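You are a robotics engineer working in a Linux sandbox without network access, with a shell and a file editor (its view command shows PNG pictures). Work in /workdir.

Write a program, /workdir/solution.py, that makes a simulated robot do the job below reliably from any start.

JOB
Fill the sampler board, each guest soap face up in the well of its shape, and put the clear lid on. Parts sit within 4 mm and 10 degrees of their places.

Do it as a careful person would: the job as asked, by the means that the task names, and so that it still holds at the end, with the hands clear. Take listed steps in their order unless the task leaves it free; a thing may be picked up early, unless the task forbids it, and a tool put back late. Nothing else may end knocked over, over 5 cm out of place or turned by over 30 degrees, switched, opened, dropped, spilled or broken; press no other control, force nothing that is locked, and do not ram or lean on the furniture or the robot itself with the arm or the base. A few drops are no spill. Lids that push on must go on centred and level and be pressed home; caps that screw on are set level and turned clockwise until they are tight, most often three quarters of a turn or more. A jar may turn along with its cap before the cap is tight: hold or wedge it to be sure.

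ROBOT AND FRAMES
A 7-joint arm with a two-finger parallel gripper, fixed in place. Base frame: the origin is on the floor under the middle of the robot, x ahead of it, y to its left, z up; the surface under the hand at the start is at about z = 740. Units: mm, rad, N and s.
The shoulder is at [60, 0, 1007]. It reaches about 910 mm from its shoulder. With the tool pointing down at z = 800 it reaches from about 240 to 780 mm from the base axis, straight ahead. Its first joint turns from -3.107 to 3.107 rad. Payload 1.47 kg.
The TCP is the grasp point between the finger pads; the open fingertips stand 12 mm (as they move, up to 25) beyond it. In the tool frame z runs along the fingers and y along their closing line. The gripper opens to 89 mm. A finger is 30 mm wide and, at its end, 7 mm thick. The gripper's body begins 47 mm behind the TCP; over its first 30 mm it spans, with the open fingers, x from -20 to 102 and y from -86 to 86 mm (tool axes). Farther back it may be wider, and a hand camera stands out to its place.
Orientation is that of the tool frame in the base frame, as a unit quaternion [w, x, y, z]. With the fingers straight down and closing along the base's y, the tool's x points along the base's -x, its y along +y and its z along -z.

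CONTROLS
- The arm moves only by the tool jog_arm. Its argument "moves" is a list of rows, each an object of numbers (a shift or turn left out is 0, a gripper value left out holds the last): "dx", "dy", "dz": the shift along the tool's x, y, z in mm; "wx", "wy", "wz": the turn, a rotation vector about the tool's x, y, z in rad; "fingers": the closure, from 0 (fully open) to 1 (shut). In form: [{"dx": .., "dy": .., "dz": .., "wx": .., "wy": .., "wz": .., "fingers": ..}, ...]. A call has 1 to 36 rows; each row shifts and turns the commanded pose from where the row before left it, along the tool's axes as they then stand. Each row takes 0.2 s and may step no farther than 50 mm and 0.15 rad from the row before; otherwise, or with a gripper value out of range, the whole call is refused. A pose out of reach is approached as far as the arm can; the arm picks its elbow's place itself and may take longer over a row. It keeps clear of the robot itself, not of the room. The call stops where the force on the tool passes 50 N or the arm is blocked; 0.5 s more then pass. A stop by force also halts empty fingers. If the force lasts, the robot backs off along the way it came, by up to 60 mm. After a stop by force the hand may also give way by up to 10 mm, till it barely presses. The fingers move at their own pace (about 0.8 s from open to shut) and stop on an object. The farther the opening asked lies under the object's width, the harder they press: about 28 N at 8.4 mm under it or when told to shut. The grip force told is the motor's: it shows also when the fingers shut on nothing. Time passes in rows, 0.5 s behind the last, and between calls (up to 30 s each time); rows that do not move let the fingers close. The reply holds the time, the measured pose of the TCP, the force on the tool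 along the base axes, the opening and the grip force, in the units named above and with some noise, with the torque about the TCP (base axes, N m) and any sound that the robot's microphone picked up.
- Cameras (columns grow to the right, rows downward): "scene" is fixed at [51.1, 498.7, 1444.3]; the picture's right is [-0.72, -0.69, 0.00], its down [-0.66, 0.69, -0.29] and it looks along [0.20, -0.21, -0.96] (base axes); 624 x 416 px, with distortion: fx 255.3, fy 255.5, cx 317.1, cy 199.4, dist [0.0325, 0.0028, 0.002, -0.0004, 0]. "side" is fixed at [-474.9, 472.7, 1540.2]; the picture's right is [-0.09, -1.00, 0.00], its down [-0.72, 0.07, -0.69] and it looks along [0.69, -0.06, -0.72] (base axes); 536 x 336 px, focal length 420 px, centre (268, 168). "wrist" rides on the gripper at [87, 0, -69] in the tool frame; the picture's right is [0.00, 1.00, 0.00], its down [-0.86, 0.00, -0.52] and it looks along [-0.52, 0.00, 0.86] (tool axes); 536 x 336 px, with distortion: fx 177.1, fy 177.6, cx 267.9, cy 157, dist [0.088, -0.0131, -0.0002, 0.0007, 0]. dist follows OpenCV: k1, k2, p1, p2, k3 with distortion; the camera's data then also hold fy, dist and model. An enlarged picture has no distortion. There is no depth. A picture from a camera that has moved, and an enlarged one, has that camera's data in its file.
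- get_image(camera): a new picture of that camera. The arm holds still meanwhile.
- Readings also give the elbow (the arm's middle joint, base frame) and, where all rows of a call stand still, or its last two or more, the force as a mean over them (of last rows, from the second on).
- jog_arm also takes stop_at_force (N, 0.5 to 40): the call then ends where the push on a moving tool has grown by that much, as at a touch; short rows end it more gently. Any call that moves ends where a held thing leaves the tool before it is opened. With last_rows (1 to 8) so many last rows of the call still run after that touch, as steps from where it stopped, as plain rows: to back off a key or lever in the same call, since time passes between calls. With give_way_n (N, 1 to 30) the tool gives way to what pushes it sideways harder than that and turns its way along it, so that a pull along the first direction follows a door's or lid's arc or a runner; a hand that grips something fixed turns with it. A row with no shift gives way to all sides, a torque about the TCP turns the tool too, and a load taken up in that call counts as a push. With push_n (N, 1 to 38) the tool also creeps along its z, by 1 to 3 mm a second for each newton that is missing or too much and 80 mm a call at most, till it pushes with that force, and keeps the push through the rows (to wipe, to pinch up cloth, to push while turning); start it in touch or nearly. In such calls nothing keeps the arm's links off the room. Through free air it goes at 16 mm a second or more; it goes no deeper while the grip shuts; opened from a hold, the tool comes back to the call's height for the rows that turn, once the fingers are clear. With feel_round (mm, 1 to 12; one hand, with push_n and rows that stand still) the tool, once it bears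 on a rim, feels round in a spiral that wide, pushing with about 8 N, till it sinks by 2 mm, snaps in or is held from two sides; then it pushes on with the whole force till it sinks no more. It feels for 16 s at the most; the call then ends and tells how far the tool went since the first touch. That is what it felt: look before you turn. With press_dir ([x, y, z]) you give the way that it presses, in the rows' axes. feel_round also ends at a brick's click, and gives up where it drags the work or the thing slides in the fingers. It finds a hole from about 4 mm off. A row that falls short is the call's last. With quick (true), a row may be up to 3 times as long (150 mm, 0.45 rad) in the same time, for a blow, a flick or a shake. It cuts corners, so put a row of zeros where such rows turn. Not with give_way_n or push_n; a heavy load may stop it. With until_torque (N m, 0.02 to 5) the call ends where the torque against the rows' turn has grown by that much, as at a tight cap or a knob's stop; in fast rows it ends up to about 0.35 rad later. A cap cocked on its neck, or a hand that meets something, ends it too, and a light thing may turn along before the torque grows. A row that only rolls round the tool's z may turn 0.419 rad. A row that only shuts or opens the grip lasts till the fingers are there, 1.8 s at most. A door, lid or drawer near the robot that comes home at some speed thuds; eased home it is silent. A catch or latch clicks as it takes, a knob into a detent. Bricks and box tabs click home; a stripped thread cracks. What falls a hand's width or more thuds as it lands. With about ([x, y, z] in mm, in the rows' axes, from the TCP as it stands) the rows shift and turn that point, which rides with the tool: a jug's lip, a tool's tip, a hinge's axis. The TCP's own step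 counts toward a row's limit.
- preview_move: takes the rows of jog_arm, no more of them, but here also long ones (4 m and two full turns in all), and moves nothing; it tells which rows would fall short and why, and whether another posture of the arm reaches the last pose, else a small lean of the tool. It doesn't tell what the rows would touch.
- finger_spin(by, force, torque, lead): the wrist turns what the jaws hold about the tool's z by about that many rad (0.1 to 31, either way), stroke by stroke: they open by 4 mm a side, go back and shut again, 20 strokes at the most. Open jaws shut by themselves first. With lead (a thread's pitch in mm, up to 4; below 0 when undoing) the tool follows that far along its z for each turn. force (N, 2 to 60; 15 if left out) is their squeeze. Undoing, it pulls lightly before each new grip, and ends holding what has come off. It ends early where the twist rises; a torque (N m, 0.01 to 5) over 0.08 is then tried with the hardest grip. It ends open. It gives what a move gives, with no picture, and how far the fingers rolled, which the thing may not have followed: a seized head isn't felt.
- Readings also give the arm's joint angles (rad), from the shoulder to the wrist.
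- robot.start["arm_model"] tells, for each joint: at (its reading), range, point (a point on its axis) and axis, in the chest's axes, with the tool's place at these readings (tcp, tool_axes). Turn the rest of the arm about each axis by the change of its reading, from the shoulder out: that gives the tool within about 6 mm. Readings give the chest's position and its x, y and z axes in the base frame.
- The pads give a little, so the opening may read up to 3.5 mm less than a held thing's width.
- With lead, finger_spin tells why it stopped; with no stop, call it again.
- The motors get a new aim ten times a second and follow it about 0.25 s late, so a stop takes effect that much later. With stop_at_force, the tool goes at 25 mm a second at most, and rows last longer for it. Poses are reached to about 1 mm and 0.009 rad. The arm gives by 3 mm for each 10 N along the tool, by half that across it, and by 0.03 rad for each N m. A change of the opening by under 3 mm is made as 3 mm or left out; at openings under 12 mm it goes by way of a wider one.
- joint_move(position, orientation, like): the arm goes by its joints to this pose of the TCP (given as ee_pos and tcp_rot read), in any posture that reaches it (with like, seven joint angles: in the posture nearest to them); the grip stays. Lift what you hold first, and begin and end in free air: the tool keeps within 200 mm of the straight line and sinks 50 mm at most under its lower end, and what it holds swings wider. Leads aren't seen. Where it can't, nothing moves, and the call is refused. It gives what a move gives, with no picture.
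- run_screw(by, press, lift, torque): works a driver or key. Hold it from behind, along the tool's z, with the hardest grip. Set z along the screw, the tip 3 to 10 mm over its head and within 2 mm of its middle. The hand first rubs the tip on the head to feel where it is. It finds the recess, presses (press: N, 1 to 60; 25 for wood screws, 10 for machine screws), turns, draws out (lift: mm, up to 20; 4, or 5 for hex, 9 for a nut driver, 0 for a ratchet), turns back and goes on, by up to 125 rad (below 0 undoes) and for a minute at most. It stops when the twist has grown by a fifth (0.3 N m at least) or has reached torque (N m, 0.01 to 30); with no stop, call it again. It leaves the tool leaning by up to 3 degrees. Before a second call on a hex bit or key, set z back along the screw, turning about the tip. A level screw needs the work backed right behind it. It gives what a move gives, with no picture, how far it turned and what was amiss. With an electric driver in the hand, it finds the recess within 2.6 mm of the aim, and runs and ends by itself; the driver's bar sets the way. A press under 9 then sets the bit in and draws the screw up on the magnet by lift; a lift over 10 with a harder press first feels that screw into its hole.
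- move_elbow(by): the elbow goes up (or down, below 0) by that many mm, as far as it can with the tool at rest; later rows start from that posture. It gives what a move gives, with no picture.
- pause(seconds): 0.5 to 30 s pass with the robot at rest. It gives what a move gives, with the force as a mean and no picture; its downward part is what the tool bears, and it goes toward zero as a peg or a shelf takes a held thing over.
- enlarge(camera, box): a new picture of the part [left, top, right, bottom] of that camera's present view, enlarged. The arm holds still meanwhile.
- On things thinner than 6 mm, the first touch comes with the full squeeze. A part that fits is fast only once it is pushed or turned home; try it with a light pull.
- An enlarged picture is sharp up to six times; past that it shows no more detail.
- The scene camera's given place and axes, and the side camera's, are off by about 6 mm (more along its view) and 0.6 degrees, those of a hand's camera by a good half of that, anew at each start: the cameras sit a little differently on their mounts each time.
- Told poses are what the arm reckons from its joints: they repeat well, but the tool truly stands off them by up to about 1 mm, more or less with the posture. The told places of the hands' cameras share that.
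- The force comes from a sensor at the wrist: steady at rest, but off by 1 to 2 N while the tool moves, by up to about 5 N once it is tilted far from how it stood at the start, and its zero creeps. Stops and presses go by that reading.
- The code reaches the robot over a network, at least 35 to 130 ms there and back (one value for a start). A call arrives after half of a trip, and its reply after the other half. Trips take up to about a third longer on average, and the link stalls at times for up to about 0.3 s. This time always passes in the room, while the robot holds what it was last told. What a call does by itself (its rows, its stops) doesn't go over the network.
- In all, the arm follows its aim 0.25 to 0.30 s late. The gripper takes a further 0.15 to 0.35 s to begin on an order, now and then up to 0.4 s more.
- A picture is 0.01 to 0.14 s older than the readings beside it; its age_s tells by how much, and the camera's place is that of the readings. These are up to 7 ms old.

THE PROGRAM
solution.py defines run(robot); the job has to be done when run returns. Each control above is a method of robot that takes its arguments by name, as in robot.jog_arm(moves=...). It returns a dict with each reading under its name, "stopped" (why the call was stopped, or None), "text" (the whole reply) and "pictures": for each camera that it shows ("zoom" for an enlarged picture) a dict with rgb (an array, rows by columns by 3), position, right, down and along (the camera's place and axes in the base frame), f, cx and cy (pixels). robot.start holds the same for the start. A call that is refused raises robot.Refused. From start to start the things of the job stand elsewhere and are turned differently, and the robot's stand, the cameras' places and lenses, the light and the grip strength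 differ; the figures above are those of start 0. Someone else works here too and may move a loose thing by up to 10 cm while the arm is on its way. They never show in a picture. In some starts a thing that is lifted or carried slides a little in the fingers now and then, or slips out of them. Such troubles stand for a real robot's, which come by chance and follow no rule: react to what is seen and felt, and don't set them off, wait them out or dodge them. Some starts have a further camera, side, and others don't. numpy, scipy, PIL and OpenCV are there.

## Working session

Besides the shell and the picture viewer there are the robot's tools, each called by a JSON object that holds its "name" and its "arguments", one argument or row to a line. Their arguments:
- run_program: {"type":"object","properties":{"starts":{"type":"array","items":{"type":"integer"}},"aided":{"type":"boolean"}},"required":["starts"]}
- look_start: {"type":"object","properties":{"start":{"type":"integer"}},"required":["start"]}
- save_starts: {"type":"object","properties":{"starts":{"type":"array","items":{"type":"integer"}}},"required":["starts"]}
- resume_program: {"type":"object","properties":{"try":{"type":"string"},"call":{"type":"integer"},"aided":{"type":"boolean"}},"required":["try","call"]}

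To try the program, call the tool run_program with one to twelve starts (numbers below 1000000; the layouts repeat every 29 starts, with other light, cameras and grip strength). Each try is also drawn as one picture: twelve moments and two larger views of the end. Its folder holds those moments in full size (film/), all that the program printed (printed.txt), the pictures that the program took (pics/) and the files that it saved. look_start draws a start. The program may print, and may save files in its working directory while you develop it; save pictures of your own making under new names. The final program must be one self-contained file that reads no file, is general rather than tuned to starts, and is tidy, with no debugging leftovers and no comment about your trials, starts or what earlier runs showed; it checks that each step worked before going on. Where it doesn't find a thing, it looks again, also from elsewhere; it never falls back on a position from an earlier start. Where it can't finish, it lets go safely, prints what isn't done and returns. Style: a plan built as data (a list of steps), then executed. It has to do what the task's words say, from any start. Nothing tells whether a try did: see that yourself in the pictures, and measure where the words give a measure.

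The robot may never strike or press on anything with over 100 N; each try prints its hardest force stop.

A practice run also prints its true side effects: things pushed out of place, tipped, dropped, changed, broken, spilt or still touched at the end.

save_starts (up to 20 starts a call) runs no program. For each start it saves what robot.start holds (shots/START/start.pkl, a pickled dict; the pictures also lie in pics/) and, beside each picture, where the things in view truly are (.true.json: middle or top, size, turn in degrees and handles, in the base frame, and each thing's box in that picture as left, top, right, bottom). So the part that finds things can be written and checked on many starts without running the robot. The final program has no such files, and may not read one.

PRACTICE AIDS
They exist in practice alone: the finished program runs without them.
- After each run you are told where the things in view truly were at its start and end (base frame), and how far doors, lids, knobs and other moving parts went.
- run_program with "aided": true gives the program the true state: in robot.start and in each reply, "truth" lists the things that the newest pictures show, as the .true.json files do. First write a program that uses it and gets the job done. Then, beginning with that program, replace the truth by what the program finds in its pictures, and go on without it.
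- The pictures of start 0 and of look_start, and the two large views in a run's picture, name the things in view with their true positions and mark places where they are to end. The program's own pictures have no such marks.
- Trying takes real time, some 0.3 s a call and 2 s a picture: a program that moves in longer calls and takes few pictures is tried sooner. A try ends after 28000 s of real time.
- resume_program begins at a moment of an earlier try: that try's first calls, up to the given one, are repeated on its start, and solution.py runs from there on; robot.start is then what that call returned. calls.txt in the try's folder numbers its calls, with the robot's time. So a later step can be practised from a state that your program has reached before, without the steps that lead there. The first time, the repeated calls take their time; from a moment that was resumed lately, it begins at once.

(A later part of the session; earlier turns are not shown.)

View /workdir/v/a.png

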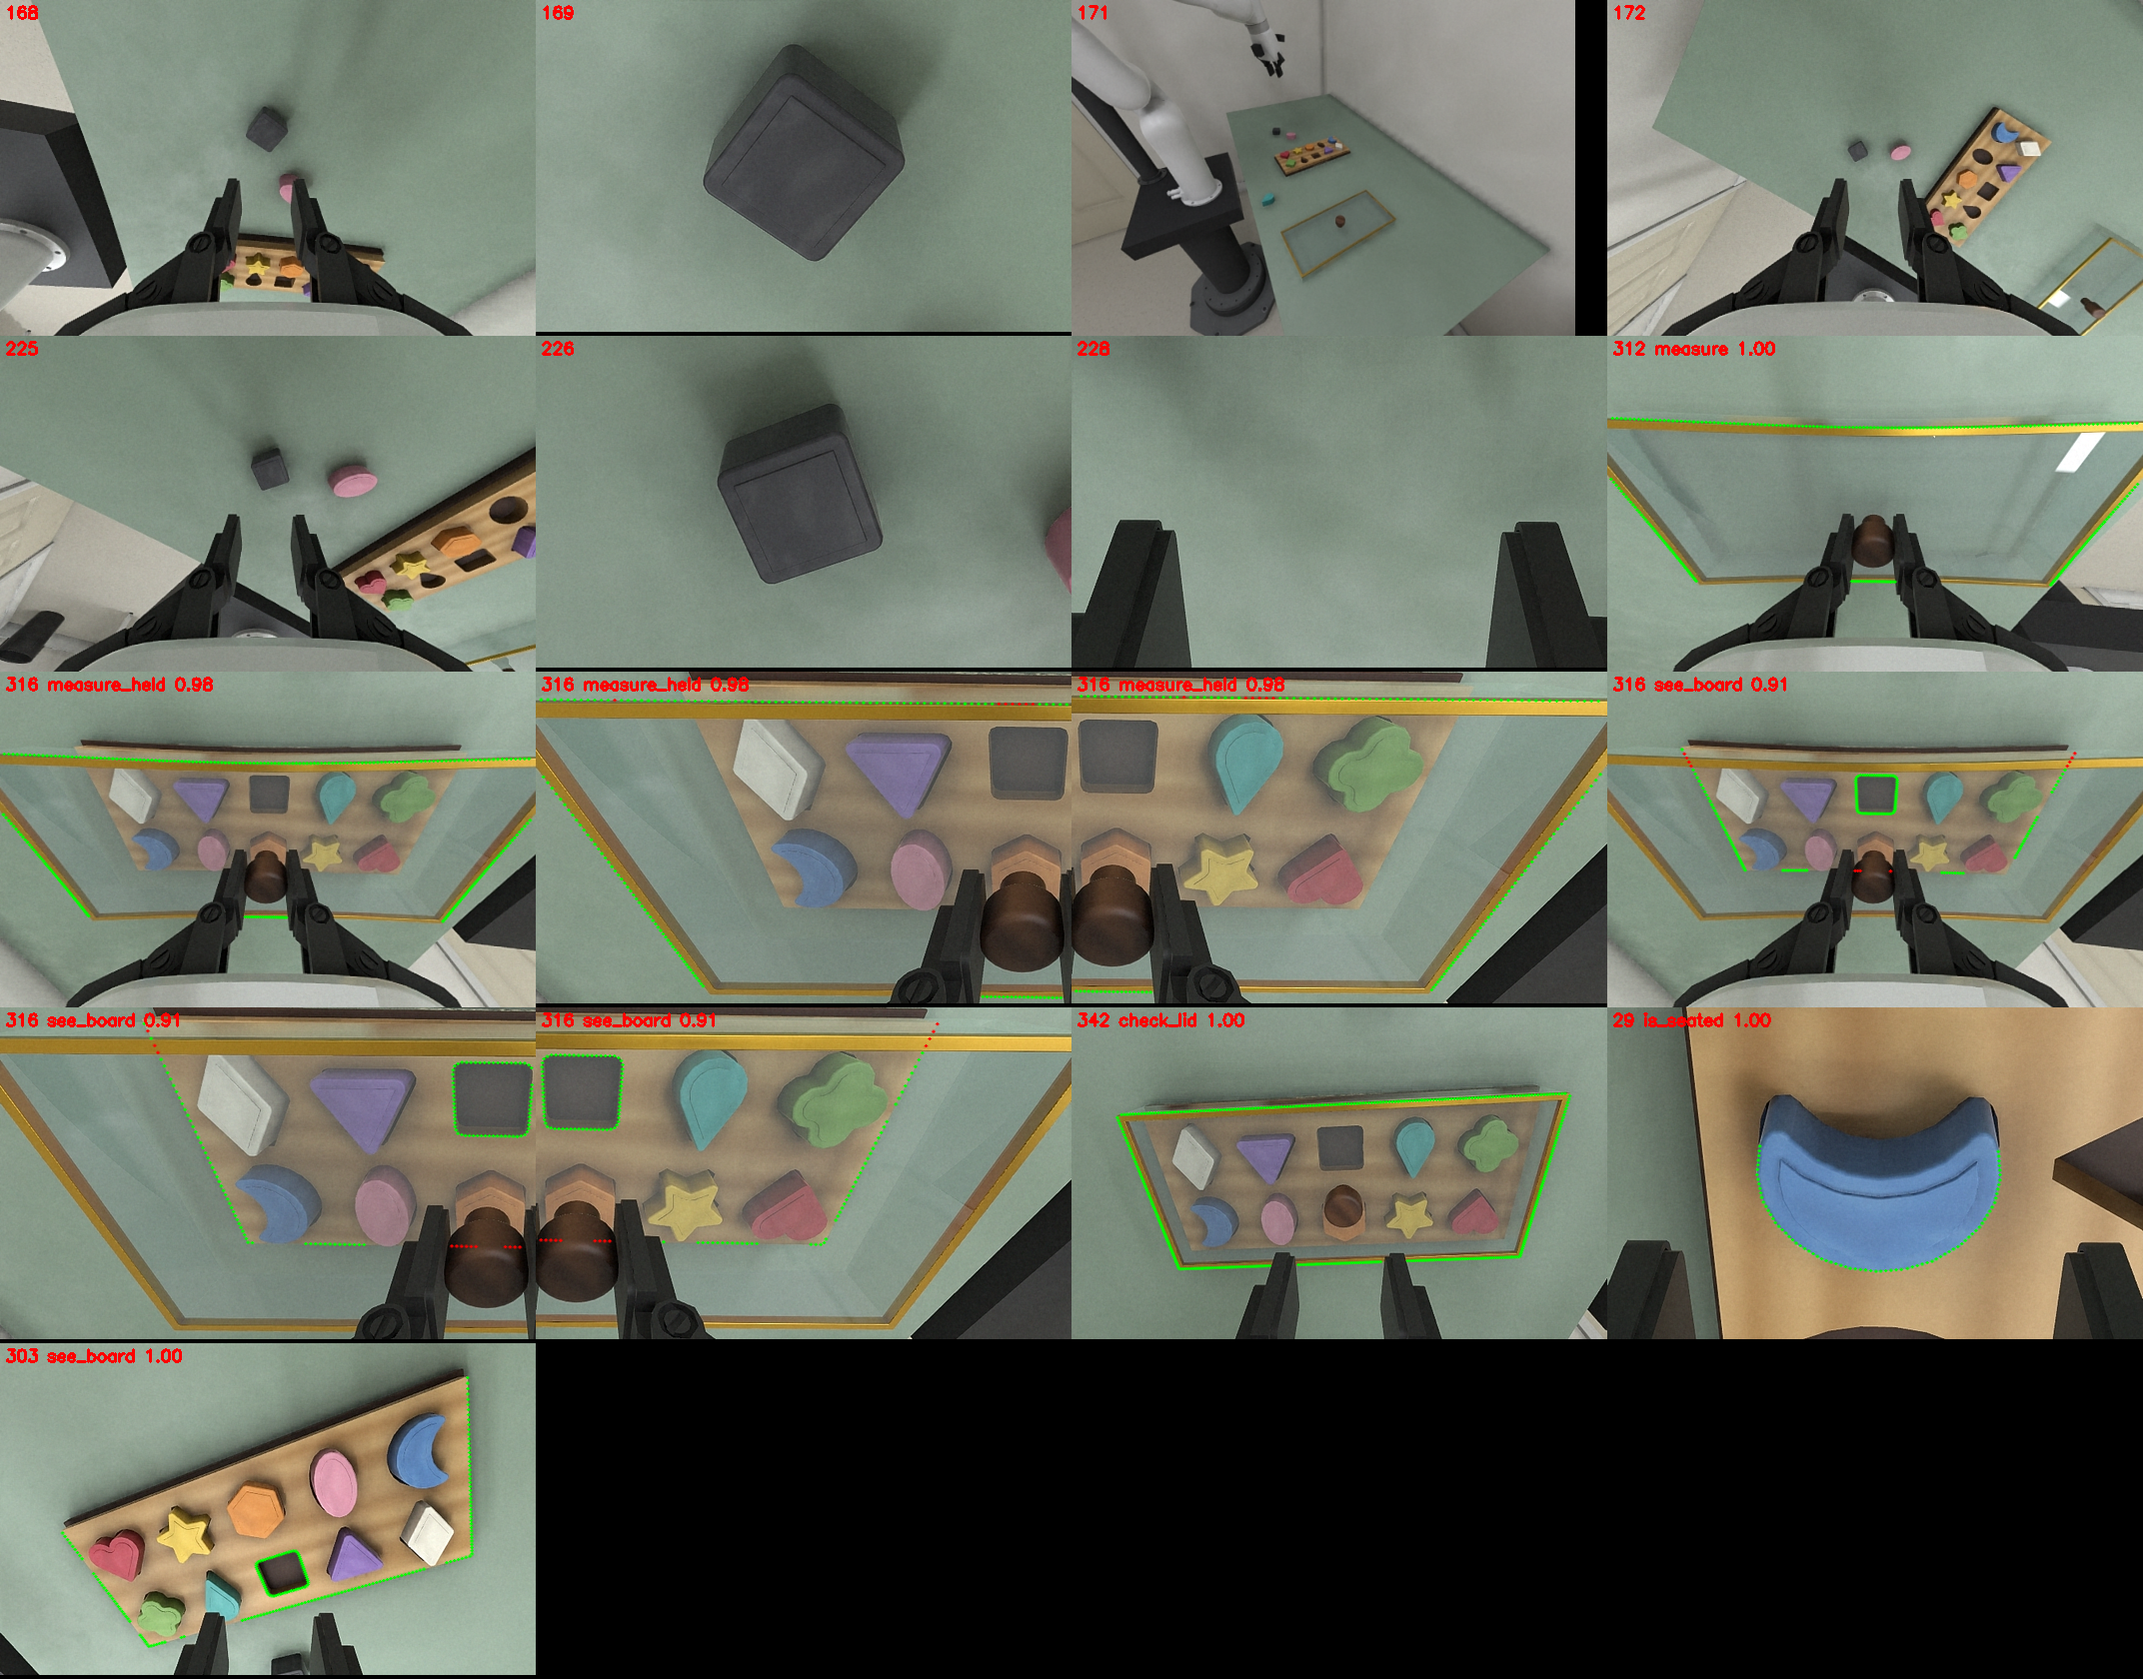

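```bash
cd /workdir && cat build.sh && wc -l src/* && cat src/1_parts.py src/2_vision.py
```

```text
#!/bin/sh
cd /workdir
if [ "$1" = clean ]; then cat src/[1-8]_*.py > solution.py; else cat src/[1-9]_*.py > solution.py; fi
python3 -c "import ast;ast.parse(open('solution.py').read())" && wc -l solution.py
  227 src/1_parts.py
  403 src/2_vision.py
  148 src/3_arm.py
  105 src/4_plan.py
  122 src/5_scene.py
  338 src/6_job.py
   65 src/9_dev.py
 1408 total
"""Fill the sampler board with its ten guest soaps and put the clear lid on.

Things are found by their tint and then measured by fitting their drawings to the edges in the
hand camera's pictures. Poses are 4 x 4 matrices in the base frame; units are mm, rad and N.
"""
from collections import namedtuple
from functools import lru_cache

import cv2
import numpy as np
from scipy import ndimage, optimize
from scipy.spatial.transform import Rotation


# ---------------------------------------------------------------- poses and polygons

def pose(position=(0, 0, 0), turn=(0, 0, 0)):
    """The pose at a position, turned by a rotation vector."""
    matrix = np.eye(4)
    matrix[:3, :3] = Rotation.from_rotvec(turn).as_matrix()
    matrix[:3, 3] = position
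    return matrix


def level(position, yaw):
    return pose(position, (0, 0, yaw))


def raised(frame, by):
    return pose((0, 0, by)) @ frame


def inverse(frame):
    return np.linalg.inv(frame)


def apply(frame, points):
    return np.asarray(points) @ frame[:3, :3].T + frame[:3, 3]


def yaw_of(frame):
    return np.arctan2(frame[1, 0] - frame[0, 1], frame[0, 0] + frame[1, 1])


def tilt_of(frame):
    return np.arccos(np.clip(frame[2, 2], -1, 1))


def difference(frame, other):
    """Shift and rotation vector, in base axes, that lead from other to frame."""
    turn = Rotation.from_matrix(frame[:3, :3] @ other[:3, :3].T).as_rotvec()
    return np.r_[frame[:3, 3] - other[:3, 3], turn]


def nudged(frame, by):
    """The frame shifted and turned about its own origin, in base axes."""
    result = pose(frame[:3, 3] + by[:3], by[3:])
    result[:3, :3] = result[:3, :3] @ frame[:3, :3]
    return result


def wrap(angle):
    return (angle + np.pi) % (2 * np.pi) - np.pi


def norm(vectors):
    return np.linalg.norm(vectors, axis=-1)


def unit(vectors):
    return vectors / np.maximum(norm(vectors), 1e-9)[..., None]


def turned(points, angle):
    c, s = np.cos(angle), np.sin(angle)
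    return np.asarray(points) @ np.array([[c, s], [-s, c]])


def at_height(points, z):
    return np.column_stack([points, np.broadcast_to(z, len(points))])


def rectangle(length, width):
    return np.array([[1, -1], [1, 1], [-1, 1], [-1, -1]]) * [length / 2, width / 2]


def symmetric(half, order):
    """The counter-clockwise polygon of which half a sector is given, clockwise from +y."""
    half = np.array(half, float).reshape(-1, 2)
    sector = np.vstack([half[::-1], half * [-1, 1]])
    points = np.vstack([turned(sector, 2 * np.pi * k / order) for k in range(order)])
    return points[norm(points - np.roll(points, 1, 0)) > 0.2]


def along_edges(polygon, spacing):
    """Evenly spaced points on a counter-clockwise polygon, and its outward normals there."""
    sides = np.roll(polygon, -1, 0) - polygon
    ends = np.cumsum(norm(sides))
    stations = np.arange(spacing / 2, ends[-1], spacing)
    side = np.searchsorted(ends, stations)
    ways = unit(sides)[side]
    points = polygon[side] + sides[side] - ways * (ends[side] - stations)[:, None]
    return points, ways[:, ::-1] * [1, -1]


def circle(radius):
    return symmetric([radius * np.sin(np.pi / 24), radius * np.cos(np.pi / 24)], 24)


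def hull(points):
    return cv2.convexHull(np.float32(points))[:, 0].astype(float)


def outside(polygon, points):
    """How far points lie outside a convex counter-clockwise polygon (below 0 inside)."""
    normals = unit(np.roll(polygon, -1, 0) - polygon)[:, ::-1] * [1, -1]
    return (np.asarray(points) @ normals.T - (normals * polygon).sum(1)).max(-1)


# ---------------------------------------------------------------- drawings of the things

TABLE_Z = 740.0
SOAP_HEIGHT = 24.0
WELL_FLOOR, BOARD_TOP = 10.0, 21.0         # the lid rests at the height of the wells' floors
SLAB = rectangle(298, 128)                 # the light plate with the wells
CASE = rectangle(306, 136)                 # the board's dark base, and the lid
LID_FRAME = (29.0, 33.0)                   # lower and upper height of the lid's gold frame
KNOB_WIDTH, KNOB_TOP = 28.0, 61.0
WOOD_TINT = (0.32, -0.24)


class Soap:
    """One soap and its well; a soap's origin lies in its underside.

    order is that of its symmetry, well the place (x, y, degrees) on the board, and tint the
    colour as log(R/G), log(B/G), less the same of the table. grips are the closing lines in
    degrees that hold it, each with a cost. shade is -1 for black and 1 for white, and bevels
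    are the radii of the lower and the upper edge.
    """

    def __init__(self, name, order, well, tint, grips, outline, rim, shade=0, bevels=(0.7, 1.5)):
        self.name, self.order, self.tint = name, order, np.array(tint)
        self.shade, self.bevels = shade, bevels
        self.outline = symmetric(outline, order)
        self.hull = hull(self.outline)
        self.seat = level((well[0], well[1], WELL_FLOOR), np.radians(well[2]))
        self.rim = turned(symmetric(rim, order), np.radians(well[2])) + well[:2]
        self.turns = [level((0, 0, 0), 2 * np.pi * k / order) for k in range(order)]
        self.grips = {(mirror * degrees + 360 * k // order) % 180: cost
                      for degrees, cost in grips.items() for k in range(order) for mirror in (1, -1)}

    def corners(self, frame, low=0.0):
        return apply(frame, np.vstack([at_height(self.hull, z) for z in (low, SOAP_HEIGHT)]))


class Lid:
    """The clear lid; its origin lies in the middle of its lower rim."""

    name, hull = "lid", CASE
    seat = level((0, 0, WELL_FLOOR), 0)
    turns = [np.eye(4), level((0, 0, 0), np.pi)]

    def corners(self, frame):
        return apply(frame, np.vstack([at_height(CASE, z) for z in (0.0, LID_FRAME[1])]))


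LID = Lid()
SOAPS = {soap.name: soap for soap in [
    Soap("moon", 1, (114, 30, -90), (-0.20, 0.40), {0: 0, 12: 0.5, 24: 2, 90: 5},
         [0, 4.9, 5.7, 5.8, 10.4, 8.2, 15.8, 13.3, 17.3, 14.3, 18.8, 14.4, 20.0, 13.5,
          21.1, 11.1, 22.0, 4.8, 21.4, -0.7, 19.2, -5.9, 15.7, -10.4, 10.7, -14.3,
          5.4, -16.4, 0, -17.1],
         [0, 6.1, 5.6, 7.0, 10.3, 9.3, 16.5, 15.7, 19.3, 15.6, 21.1, 13.9, 22.4, 10.5,
          23.1, 5.3, 22.3, -1.2, 20.0, -6.7, 16.3, -11.4, 11.3, -15.3, 5.9, -17.4, 0, -18.2]),
    Soap("star", 5, (-57, 30, 0), (0.26, -0.72), {90: 0},
         [0, 21.1, 1.4, 20.8, 2.2, 20.1, 6.9, 10.8, 7.4, 10.2], [2.5, 22.2, 8.1, 11.2]),
    Soap("triangle", 3, (57, -30, 0), (0.30, 0.54), {90: 0},
         [1.3, 23.2, 2.5, 22.4, 3.2, 21.5], [1.6, 24.5, 3.9, 22.5]),
    Soap("heart", 1, (-114, 30, 0), (1.02, 0.24), {90: 0, 40: 0, 0: 2},
         [0, 13.1, 1.8, 15.4, 5.2, 17.6, 9.3, 18.4, 13.4, 17.6, 16.9, 15.2, 19.2, 11.7,
          20.0, 7.6, 19.3, 3.4, 16.9, -0.1, 1.7, -18.1, 0, -18.9],
         [0, 14.9, 1.3, 16.4, 4.9, 18.8, 9.4, 19.5, 13.6, 18.7, 17.7, 16.0, 20.3, 12.1,
          21.2, 7.6, 20.4, 3.1, 18.0, -0.5, 2.3, -19.1, 0, -20.2], bevels=(0, 0)),
    Soap("hexagon", 6, (0, 30, 0), (0.54, -0.55), {0: 0}, [1.1, 20.4], [1.3, 21.6]),
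    Soap("clover", 4, (-114, -30, 0), (-0.16, -0.50), {45: 0, 0: 5},
         [0, 20.6, 5.0, 19.3, 8.7, 15.6, 10.1, 11.1], [0, 21.8, 5.7, 20.3, 9.7, 16.3, 11.2, 11.2]),
    Soap("diamond", 2, (114, -30, 0), (0.12, 0.04), {32: 0, 0: 5, 90: 8},
         [0, 24.8, 1.4, 24.5, 2.3, 23.6, 16.3, 1.1], [2.4, 25.9, 17.5, 1.4], shade=1),
    Soap("square", 4, (0, -30, 0), (0.10, 0.13), {0: 0, 45: 8},
         [14.0, 17.0, 16.1, 16.1], [14.2, 18.2, 17.0, 17.0], shade=-1),
    Soap("drop", 1, (-57, -30, 0), (-0.55, 0.08), {0: 0, 26: 0.3, 90: 6},
         [0, 22.6, 1.2, 22.2, 2.2, 20.9, 13.4, -1.5, 14.5, -7.1, 13.4, -12.6, 10.2, -17.3,
          5.5, -20.4, 0, -21.4],
         [0, 24.3, 2.1, 23.4, 14.5, -1.1, 15.7, -7.0, 14.5, -13.0, 11.1, -18.0, 6.0, -21.4,
          0, -22.6]),
    Soap("oval", 2, (57, 30, 0), (0.46, 0.22), {0: 0, 25: 5, 55: 8, 90: 6},
         [2.3, 22.5, 6.4, 20.4, 10.0, 16.2, 12.6, 10.4, 14.0, 3.8],
         [2.5, 23.7, 7.1, 21.2, 11.0, 16.8, 13.7, 10.7, 15.1, 3.8]),
]}


# ---------------------------------------------------------------- drawing of the robot

SHOULDER = np.array([60.0, 0.0, 1007.0])
ARM_LENGTH, WRIST_OFFSET, HAND_LENGTH = 648.9, 76.0, 246.7
MAX_OPENING = 89.0
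FINGER_HALF_WIDTH = 15.0
CAMERA_MOUNT = np.array([[0, -0.85594, -0.51707, 86.8], [1, 0, 0, 0],
                         [0, -0.51707, 0.85594, -69.7], [0, 0, 0, 1]])


def fingertip(opening):
    """How far the fingertips stand beyond the TCP."""
    return np.interp(opening, [0, 18, 36, 53, 71, 89], [24.5, 25.4, 24.7, 22.6, 18.5, 12.3])


def hand_boxes(opening):
    """Boxes (lower and upper corner, tool frame) that enclose the fingers and the body."""
    y, z, x = opening / 2, fingertip(opening), FINGER_HALF_WIDTH
    finger = np.array([[(-x, y, z - 50), (x, y + 7, z)],
                       [(-x + 2, y, z - 50), (x - 2, y + 12, z - 15)],
                       [(-x - 2, y + 2, -47), (x + 2, y + 22, z - 38)],
                       [(-x - 2, y + 2, -47), (x + 2, 70, z - 50)]])
    other = finger * [1, -1, 1]
    other[:, :, 1] = other[:, ::-1, 1]
    body = [[(-20, -86, -77), (36, 86, -47)], [(-70, -60, -170), (36, 60, -77)]]
    return np.vstack([finger, other, body])


# ---------------------------------------------------------------- pictures

class View:
    """A picture with its camera. A view from the hand also knows where the fingers are."""

    def __init__(self, picture, table_tint=None, correction=np.eye(4), opening=None):
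        self.rgb = np.float32(picture["rgb"])
        self.size = np.array(self.rgb.shape[1::-1])
        axes = np.column_stack([picture["right"], picture["down"], picture["along"]])
        self.told = pose(picture["position"], Rotation.from_matrix(axes).as_rotvec())
        self.frame = self.told @ correction
        self.eye = self.frame[:3, 3]
        self.focal = np.array([picture["f"], picture.get("fy", picture["f"])])
        self.centre = np.array([picture["cx"], picture["cy"]]) - 0.5
        self.dist = np.array(picture.get("dist", np.zeros(5)), float)
        self.opening = opening
        self.tool = self.told @ inverse(CAMERA_MOUNT)
        logs = np.log(cv2.GaussianBlur(self.rgb, (0, 0), 0.8) + 6)
        tint = logs[..., [0, 2]] - logs[..., [1]]
        self.light = logs.mean(2)
        self.table_tint = greenest_tint(tint) if table_tint is None else table_tint
        self.tint = tint - np.float32(self.table_tint)
        self.table = norm(self.tint) < 0.05
        ground = self.table | (norm(self.tint - WOOD_TINT) < 0.08)
        self.light -= np.median(self.light[ground] if ground.any() else self.light)

    def project(self, points):
        """Pixels of points; those behind the camera land far outside the picture."""
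        local = (np.asarray(points) - self.eye) @ self.frame[:3, :3]
        x, y = np.moveaxis(local[..., :2] / np.maximum(local[..., 2:], 1.0), -1, 0)
        k1, k2, p1, p2, k3 = self.dist
        r2 = np.minimum(x * x + y * y, 4.0)
        gain = 1 + r2 * (k1 + r2 * (k2 + r2 * k3))
        x, y, xn, yn = x * gain, y * gain, np.clip(x, -2, 2), np.clip(y, -2, 2)
        x = x + 2 * p1 * xn * yn + p2 * (r2 + 2 * xn * xn)
        y = y + 2 * p2 * xn * yn + p1 * (r2 + 2 * yn * yn)
        return np.clip(np.stack([x, y], -1) * self.focal + self.centre, -9000, 9000)

    def on_plane(self, pixels, z):
        """Where the rays of pixels meet a level plane; those that miss it land far away."""
        flat = (np.asarray(pixels, float).reshape(-1, 1, 2) - self.centre) / self.focal
        flat = cv2.undistortPoints(flat, np.eye(3), self.dist)[:, 0]
        rays = at_height(flat, 1.0) @ self.frame[:3, :3].T
        return self.eye + rays * ((z - self.eye[2]) / np.minimum(rays[:, 2], -0.05))[:, None]

    def scale(self, point):
        """Pixels to the millimetre at a point."""
        return self.focal[0] / max((point - self.eye) @ self.frame[:3, 2], 20.0)

    def sample(self, image, pixels, border=cv2.BORDER_REPLICATE):
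        return cv2.remap(image, np.float32(pixels), None, cv2.INTER_LINEAR, borderMode=border)

    def mask(self, polygons):
        image = np.zeros(self.light.shape, np.uint8)
        for polygon in polygons:
            cv2.fillPoly(image, [np.int32(np.round(polygon * 8))], 1, shift=3)
        return image

    def shows(self, points, also_behind=False):
        """Which points are in the picture and not hidden by (or seen against) the hand."""
        pixels = self.project(points)
        shown = ((pixels > 3) & (pixels < self.size - 4)).all(-1)
        if self.opening is None:
            return shown
        to_tool = inverse(self.tool)
        eye = apply(to_tool, self.eye)
        rays = apply(to_tool, points) - eye + 1e-9
        for low, high in hand_boxes(self.opening):
            first, second = (low - [2, 0, 2] - eye) / rays, (high + [2, 0, 2] - eye) / rays
            enter, leave = np.minimum(first, second).max(-1), np.maximum(first, second).min(-1)
            shown &= ~((enter < leave) & (enter > 0) & (also_behind | (enter < 1)))
        return shown

    def likeness(self, tint, shade=0):
        """For each pixel, from 0 to 1, how well it matches a tint (and a shade)."""
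        tint = np.asarray(tint)
        strength, way = norm(tint), unit(tint)
        along = self.tint @ way / strength
        across = self.tint @ [-way[1], way[0]] / (0.05 + 0.1 * strength)
        match = np.clip((along - 0.3) / 0.4, 0, 1) * np.exp(-(across / 1.3) ** 4)
        match *= np.clip((1.45 + 0.06 / strength - along) / 0.3, 0, 1)
        if shade:
            match *= np.clip(0.5 + shade * (self.light + 0.42 + 0.2 * shade) / 0.2, 0, 1)
        return np.float32(match)

    def table_outline(self):
        """The convex outline, in pixels, of the larger patches of table."""
        clean = cv2.morphologyEx(np.uint8(self.table), cv2.MORPH_OPEN, np.ones((5, 5)))
        _, labels, stats, _ = cv2.connectedComponentsWithStats(clean)
        areas = np.r_[0, stats[1:, cv2.CC_STAT_AREA]]
        rows, columns = np.nonzero(areas[labels] > 0.1 * areas.max())
        return hull(np.column_stack([columns, rows])) if len(rows) else None


def greenest_tint(tint):
    """The table's tint: the greenest of those that cover much of a wide picture."""
    edges = np.linspace(-0.6, 0.6, 121)
    counts = np.histogram2d(*tint.reshape(-1, 2).T, bins=(edges, edges))[0]
    share = ndimage.gaussian_filter(counts, 1.2)
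    peaks = np.argwhere((share == ndimage.maximum_filter(share, 7)) & (share > 0.04 * share.max()))
    peak = edges[min(peaks, key=max)] + 0.005
    return np.median(tint[norm(tint - peak) < 0.04], axis=0)


# ---------------------------------------------------------------- finding things roughly

def soap_sightings(view, soap):
    """Patches that may be this soap, best first, as (score, middle in the base frame)."""
    table = view.table_outline()
    if table is None:
        return []
    patches = np.uint8(view.likeness(soap.tint, soap.shade) > 0.5)
    patches = cv2.morphologyEx(patches, cv2.MORPH_OPEN, np.ones((3, 3)))
    count, labels, stats, middles = cv2.connectedComponentsWithStats(patches)
    ground = view.table | (view.likeness(WOOD_TINT) > 0.5)
    sightings = []
    for label in range(1, count):
        middle = view.on_plane(middles[label], TABLE_Z + SOAP_HEIGHT / 2)[0]
        if outside(table, middles[label]) > 2 or radius_of(middle) > 950:
            continue
        expected = np.mean([
            cv2.contourArea(np.float32(hull(view.project(soap.corners(
                level((*middle[:2], TABLE_Z), yaw)))))) for yaw in (0, 1, 2)])
        size = stats[label, cv2.CC_STAT_AREA] / max(expected, 1.0)
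        span = max(stats[label, 2:4]) / np.sqrt(max(expected, 1.0))
        if not 0.2 < size < 1.7 or span > 2.2 or not view.shows(middle, also_behind=True):
            continue
        distance = ndimage.distance_transform_edt(labels != label)
        free = ground[(distance > 2) & (distance < 3 + 0.25 * np.sqrt(expected))].mean()
        score = min(size / 0.7, 1.0, 1.2 / size) * (free if soap.shade else 0.6 + 0.4 * free)
        if score > 0.3:
            sightings.append((score, middle))
    return sorted(sightings, key=lambda sighting: -sighting[0])


def match_from_above(view, evidence, z, pattern, near, within):
    """The score and the level pose at which a pattern fits the evidence best, seen from above.

    pattern(points) weighs points of the thing's own plane; a score of 1 is a perfect match.
    """
    cell = 4.0
    table = view.table_outline()
    if table is None:
        return 0.0, None
    steps = np.arange(-within - 180, within + 181, cell)
    grid = np.stack(np.meshgrid(steps, steps), -1).reshape(-1, 2)
    points = at_height(grid + near[:2], z)
    pixels = view.project(points)
    usable = view.shows(points, also_behind=True) & (outside(table, pixels) < 40)
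    blurred = cv2.GaussianBlur(evidence, (0, 0), max(0.4 * cell * view.scale(near), 0.3))
    above = view.sample(blurred, pixels.reshape(len(steps), -1, 2))
    above *= usable.reshape(above.shape)
    own = np.arange(-180, 181, cell)
    own = np.stack(np.meshgrid(own, own), -1)
    weights = np.float32(pattern(own.reshape(-1, 2)).reshape(own.shape[:2]))
    weights = np.where(weights > 0, weights / weights[weights > 0].sum(),
                       weights / -weights[weights < 0].sum())
    best = (0.0, None)
    for degrees in np.arange(0, 180, 2.0):
        spin = cv2.getRotationMatrix2D(((len(own) - 1) / 2,) * 2, -degrees, 1)
        scores = cv2.matchTemplate(above, cv2.warpAffine(weights, spin, weights.shape), cv2.TM_CCORR)
        _, score, _, corner = cv2.minMaxLoc(scores)
        if score > best[0]:
            middle = near[:2] - within + np.array(corner) * cell
            best = (score, level((*middle, TABLE_Z), np.radians(degrees)))
    return best


def find_board(view, near, within):
    """The score and rough pose, but for half a turn, of what looks most like the board."""
    def pattern(points):
        edge = outside(SLAB, points)
        to_well = np.min([norm(points - soap.seat[:2, 3]) for soap in SOAPS.values()], axis=0)
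        return 1.0 * ((edge < 0) & (to_well > 22)) - ((edge > 0) & (edge < 20) | (to_well < 12))

    return match_from_above(
        view, view.likeness(WOOD_TINT), TABLE_Z + BOARD_TOP, pattern, near, within)


def find_lid(view, near, within, board):
    """The score and rough pose of what looks most like the lid, away from the board."""
    def pattern(points):
        off_frame = np.abs(outside(CASE, points) + 2.5)
        return 1.0 * (off_frame < 5) - ((off_frame > 9) & (off_frame < 19))

    gold = np.clip((view.tint[..., 0] - view.tint[..., 1] - 0.08) / 0.3, 0, 1)
    if board is not None:
        around = along_edges(rectangle(340, 170), 10)[0]
        gold *= 1 - view.mask([view.project(apply(board, at_height(around, WELL_FLOOR)))])
    return match_from_above(view, gold, TABLE_Z + LID_FRAME[1], pattern, near, within)


# ---------------------------------------------------------------- measuring things by their edges

Fit = namedtuple("Fit", "frame quality count")
Target = namedtuple("Target", "view inside contour")


def prism_edges(polygon, spacing, eye, heights, bevels=(0.0, 0.0)):
    """Where a prism's sides border its outline, seen from eye (all in the prism's frame).

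    Gives the points, the outward normals of their planes of sight, and which are upper edges.
    """
    points, normals = along_edges(polygon, spacing)
    ways = at_height(normals[:, ::-1] * [-1, 1], 0.0)

    def sight_normals(edge):
        across = unit(np.cross(ways, edge - eye))
        return across * np.sign((across[:, :2] * normals).sum(1))[:, None]

    upper = sight_normals(at_height(points, np.mean(heights)))[:, 2] > 0
    bevel = np.where(upper, bevels[1], bevels[0])
    core = at_height(points - normals * bevel[:, None],
                     np.where(upper, heights[1] - bevel, heights[0] + bevel))
    across = sight_normals(core)
    return core + across * bevel[:, None], across, upper


def upright_edges(polygon, spacing, eye, heights):
    """The points and normals on those upright corners of a prism that border its outline."""
    after = unit(np.roll(polygon, -1, 0) - polygon)[:, ::-1] * [1, -1]
    before = np.roll(after, 1, 0)
    sight = polygon - eye[:2]
    convex = before[:, 0] * after[:, 1] > before[:, 1] * after[:, 0]
    grazed = convex & ((sight * after).sum(1) * (sight * before).sum(1) < 0)
    across = unit(sight[grazed, ::-1] * [1, -1])
    across *= np.sign((across * (after + before)[grazed]).sum(1))[:, None]
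    zs = np.arange(heights[0] + 2, heights[1] - 2, spacing)
    points = at_height(np.repeat(polygon[grazed], len(zs), 0), np.tile(zs, grazed.sum()))
    return points, at_height(np.repeat(across, len(zs), 0), 0.0)


def soap_mask(view, soap, frame):
    """The pixels that a soap covers."""
    low, high = (view.project(apply(frame, at_height(soap.outline, z)))
                 for z in (0.3, SOAP_HEIGHT - 0.6))
    sides = np.stack([low, np.roll(low, 1, 0), np.roll(high, 1, 0), high], 1)
    return view.mask([low, high, *sides])


def covered(view, mask, points):
    return view.sample(mask, view.project(points)[None])[0] > 0


def soap_target(view, soap, upper_only=False):
    """A soap's outline in a view; of a seated soap only the upper edge counts."""
    def contour(frame):
        eye = apply(inverse(frame), view.eye)
        heights = (0.0, SOAP_HEIGHT)
        points, across, upper = prism_edges(soap.outline, 1.0, eye, heights, soap.bevels)
        if upper_only:
            points, across = points[upper], across[upper]
        else:
            more = upright_edges(soap.outline, 1.5, eye, heights)
            points, across = np.vstack([points, more[0]]), np.vstack([across, more[1]])
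        beside = apply(frame, points + across * (0.6 + 1.5 / view.scale(frame[:3, 3])))
        keep = view.shows(apply(frame, points), also_behind=soap.shade < 0)
        keep &= ~covered(view, soap_mask(view, soap, frame), beside)
        return points[keep], across[keep]

    return Target(view, view.likeness(soap.tint, soap.shade), contour)


def board_target(view, filled=(), in_front=()):
    """The slab's edges and the rims of the empty wells; in_front: points of things in the way."""
    def contour(frame):
        eye = apply(inverse(frame), view.eye)
        points, across, upper = prism_edges(SLAB, 3.0, eye, (BOARD_TOP, BOARD_TOP))
        parts = [(points[upper], across[upper])]
        hidden = list(in_front)
        for soap in SOAPS.values():
            if soap.name in filled:
                hidden.append(soap.corners(frame @ soap.seat, BOARD_TOP - WELL_FLOOR))
            else:
                points, across, _ = prism_edges(soap.rim, 2.0, eye, (BOARD_TOP, BOARD_TOP))
                parts.append((points, -across))
        points, across = (np.vstack(part) for part in zip(*parts))
        mask = view.mask([hull(view.project(corners)) for corners in hidden])
        placed = apply(frame, points)
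        keep = view.shows(placed) & ~covered(view, cv2.dilate(mask, np.ones((9, 9))), placed)
        return points[keep], across[keep]

    wood = view.likeness(WOOD_TINT)
    usual = np.percentile(view.light[wood > 0.5], 60) if (wood > 0.5).any() else 0.0
    return Target(view, np.float32(wood * np.clip((view.light - usual + 0.9) / 0.6, 0, 1)), contour)


def lid_target(view):
    """The outer edge of the lid's gold frame."""
    def contour(frame):
        points, across, _ = prism_edges(CASE, 2.0, apply(inverse(frame), view.eye), LID_FRAME)
        keep = view.shows(apply(frame, points))
        return points[keep], across[keep]

    gold = np.clip((-view.tint[..., 1] - 0.2) / 0.25, 0, 1) * (view.tint[..., 0] > -0.05)
    return Target(view, np.float32(gold), contour)


def edge_offsets(target, pixels, normals, reach):
    """How far outward of each pixel the thing's edge lies, and how clear it is (0 to 1)."""
    view, step = target.view, 0.5
    offsets = np.arange(-reach - 4, reach + 4.1, step)
    lines = pixels[:, None] + normals[:, None] * offsets[:, None]
    width = max(1.2, reach / 8) / step
    inside = view.sample(target.inside, lines)
    fall = -ndimage.gaussian_filter1d(inside, width, order=1, mode="nearest") * width * 2.9
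    best = (fall * np.exp(-(offsets / (1.5 * reach)) ** 2)).argmax(1)
    colours = ndimage.gaussian_filter1d(view.sample(view.rgb, lines) ** 2.2, 1.2, axis=1, order=1)
    change = norm(colours) * np.exp(-((offsets - offsets[best, None]) / 2.5) ** 4)
    change = np.maximum(change - 0.5 * change.max(1, keepdims=True), 0) + 1e-9
    return change @ offsets / change.sum(1), np.clip(fall[np.arange(len(best)), best], 0, 1)


def fit(targets, guess, spread, reach, prior=None):
    """Fit a thing's pose to its edges, which are at first looked for up to reach mm away.

    spread says how far the pose may stray from prior (the guess, if left out): three shifts and
    three turns in base axes. The quality is the share of the contour that has an edge on it.
    """
    frame, prior = guess, guess if prior is None else prior
    stiffness = np.diag(1 / np.square(spread))
    quality = count = 0
    for share in (1, 1, 0.7, 0.5, 0.35, 0.2, 0.1, 0, 0):
        matrix, vector = stiffness.copy(), stiffness @ difference(prior, frame)
        hits = count = 0
        for target in targets:
            view = target.view
            points, across = target.contour(frame)
            if len(points) < 8:
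                continue
            points = apply(frame, points)
            normals = unit((across @ frame[:3, :3].T @ view.frame[:3, :3])[:, :2])
            scale = view.scale(points.mean(0))
            pixels, search = view.project(points), max(share * reach * scale, 3.0)
            offsets, clear = edge_offsets(target, pixels, normals, search)
            moves = np.stack([((view.project(points + shift) - pixels) * normals).sum(1) / 0.1
                              for shift in np.eye(3) * 0.1], 1)
            rows = np.hstack([moves, np.cross(points - frame[:3, 3], moves)])
            weights = np.clip((clear - 0.15) / 0.35, 0, 1) / (1 + (offsets / (0.3 * search)) ** 2)
            matrix += rows.T @ (rows * weights[:, None]) / 4
            vector += rows.T @ (offsets * weights) / 4
            hits += ((clear > 0.25) & (np.abs(offsets) < max(1.2, 0.4 * scale))).sum()
            count += len(points)
        frame = nudged(frame, np.linalg.solve(matrix, vector))
        quality = hits / max(count, 40)
    return Fit(frame, quality, count)


ON_TABLE = (20, 20, 0.3, 0.001, 0.001, 0.5)
IN_WELL = (0.7, 0.7, 0.4, 0.005, 0.005, 0.03)
IN_HAND = (2, 2, 2, 0.05, 0.05, 0.05)
FREE = (20, 20, 20, 0.1, 0.1, 0.5)


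def fit_standing_soap(view, soap, middle, table_z):
    """The pose of a soap that stands on the table with its middle about there."""
    target = soap_target(view, soap)
    around = view.mask([hull(view.project(middle + 32 * np.array(
        [(x, y, z) for x in (-1, 1) for y in (-1, 1) for z in (-0.5, 0.5)])))])
    patch = np.uint8(target.inside > 0.5) * around
    if not patch.any():
        return Fit(level((*middle[:2], table_z), 0), 0.0, 0)

    def middle_of(mask):
        return view.on_plane(ndimage.center_of_mass(mask)[::-1], table_z + SOAP_HEIGHT / 2)[0]

    guesses, seen = [], middle_of(patch)
    for yaw in np.arange(0, 2 * np.pi / soap.order, np.pi / 18):
        frame = level((*seen[:2], table_z), yaw)
        drawn = soap_mask(view, soap, frame)
        if drawn.any():
            frame[:3, 3] += seen - middle_of(drawn)
            drawn = soap_mask(view, soap, frame)
        guesses.append(((drawn & patch).sum() / (drawn | patch).sum(), frame))
    guesses.sort(key=lambda guess: -guess[0])
    return best_fit(fit([target], frame, ON_TABLE, 4) for _, frame in guesses[:4])


def best_fit(fits):
    return max(fits, key=lambda result: result.quality)


def solve_mount(views, boards):
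    """The hand camera's true place on its mount, from the board as fitted in several views.

    Gives the correction of the camera's pose, the board's pose and the largest disagreement.
    """
    corners = at_height(SLAB, BOARD_TOP)
    seen = [apply(inverse(view.frame) @ board, corners) for view, board in zip(views, boards)]

    def misses(x):
        mount, board = pose(x[:3], x[3:6]), level(x[6:9], x[9])
        return np.array([apply(view.told @ mount, points) - apply(board, corners)
                         for view, points in zip(views, seen)])

    def costs(x):
        return np.r_[misses(x).ravel() / 0.6, x[:3] / 4, x[3:6] / 0.01, (x[8] - TABLE_Z) / 1.5]

    guess = np.r_[np.zeros(6), boards[-1][:3, 3], yaw_of(boards[-1])]
    x = optimize.least_squares(costs, guess, x_scale="jac").x
    return pose(x[:3], x[3:6]), level(x[6:9], x[9]), norm(misses(x)).max()
```

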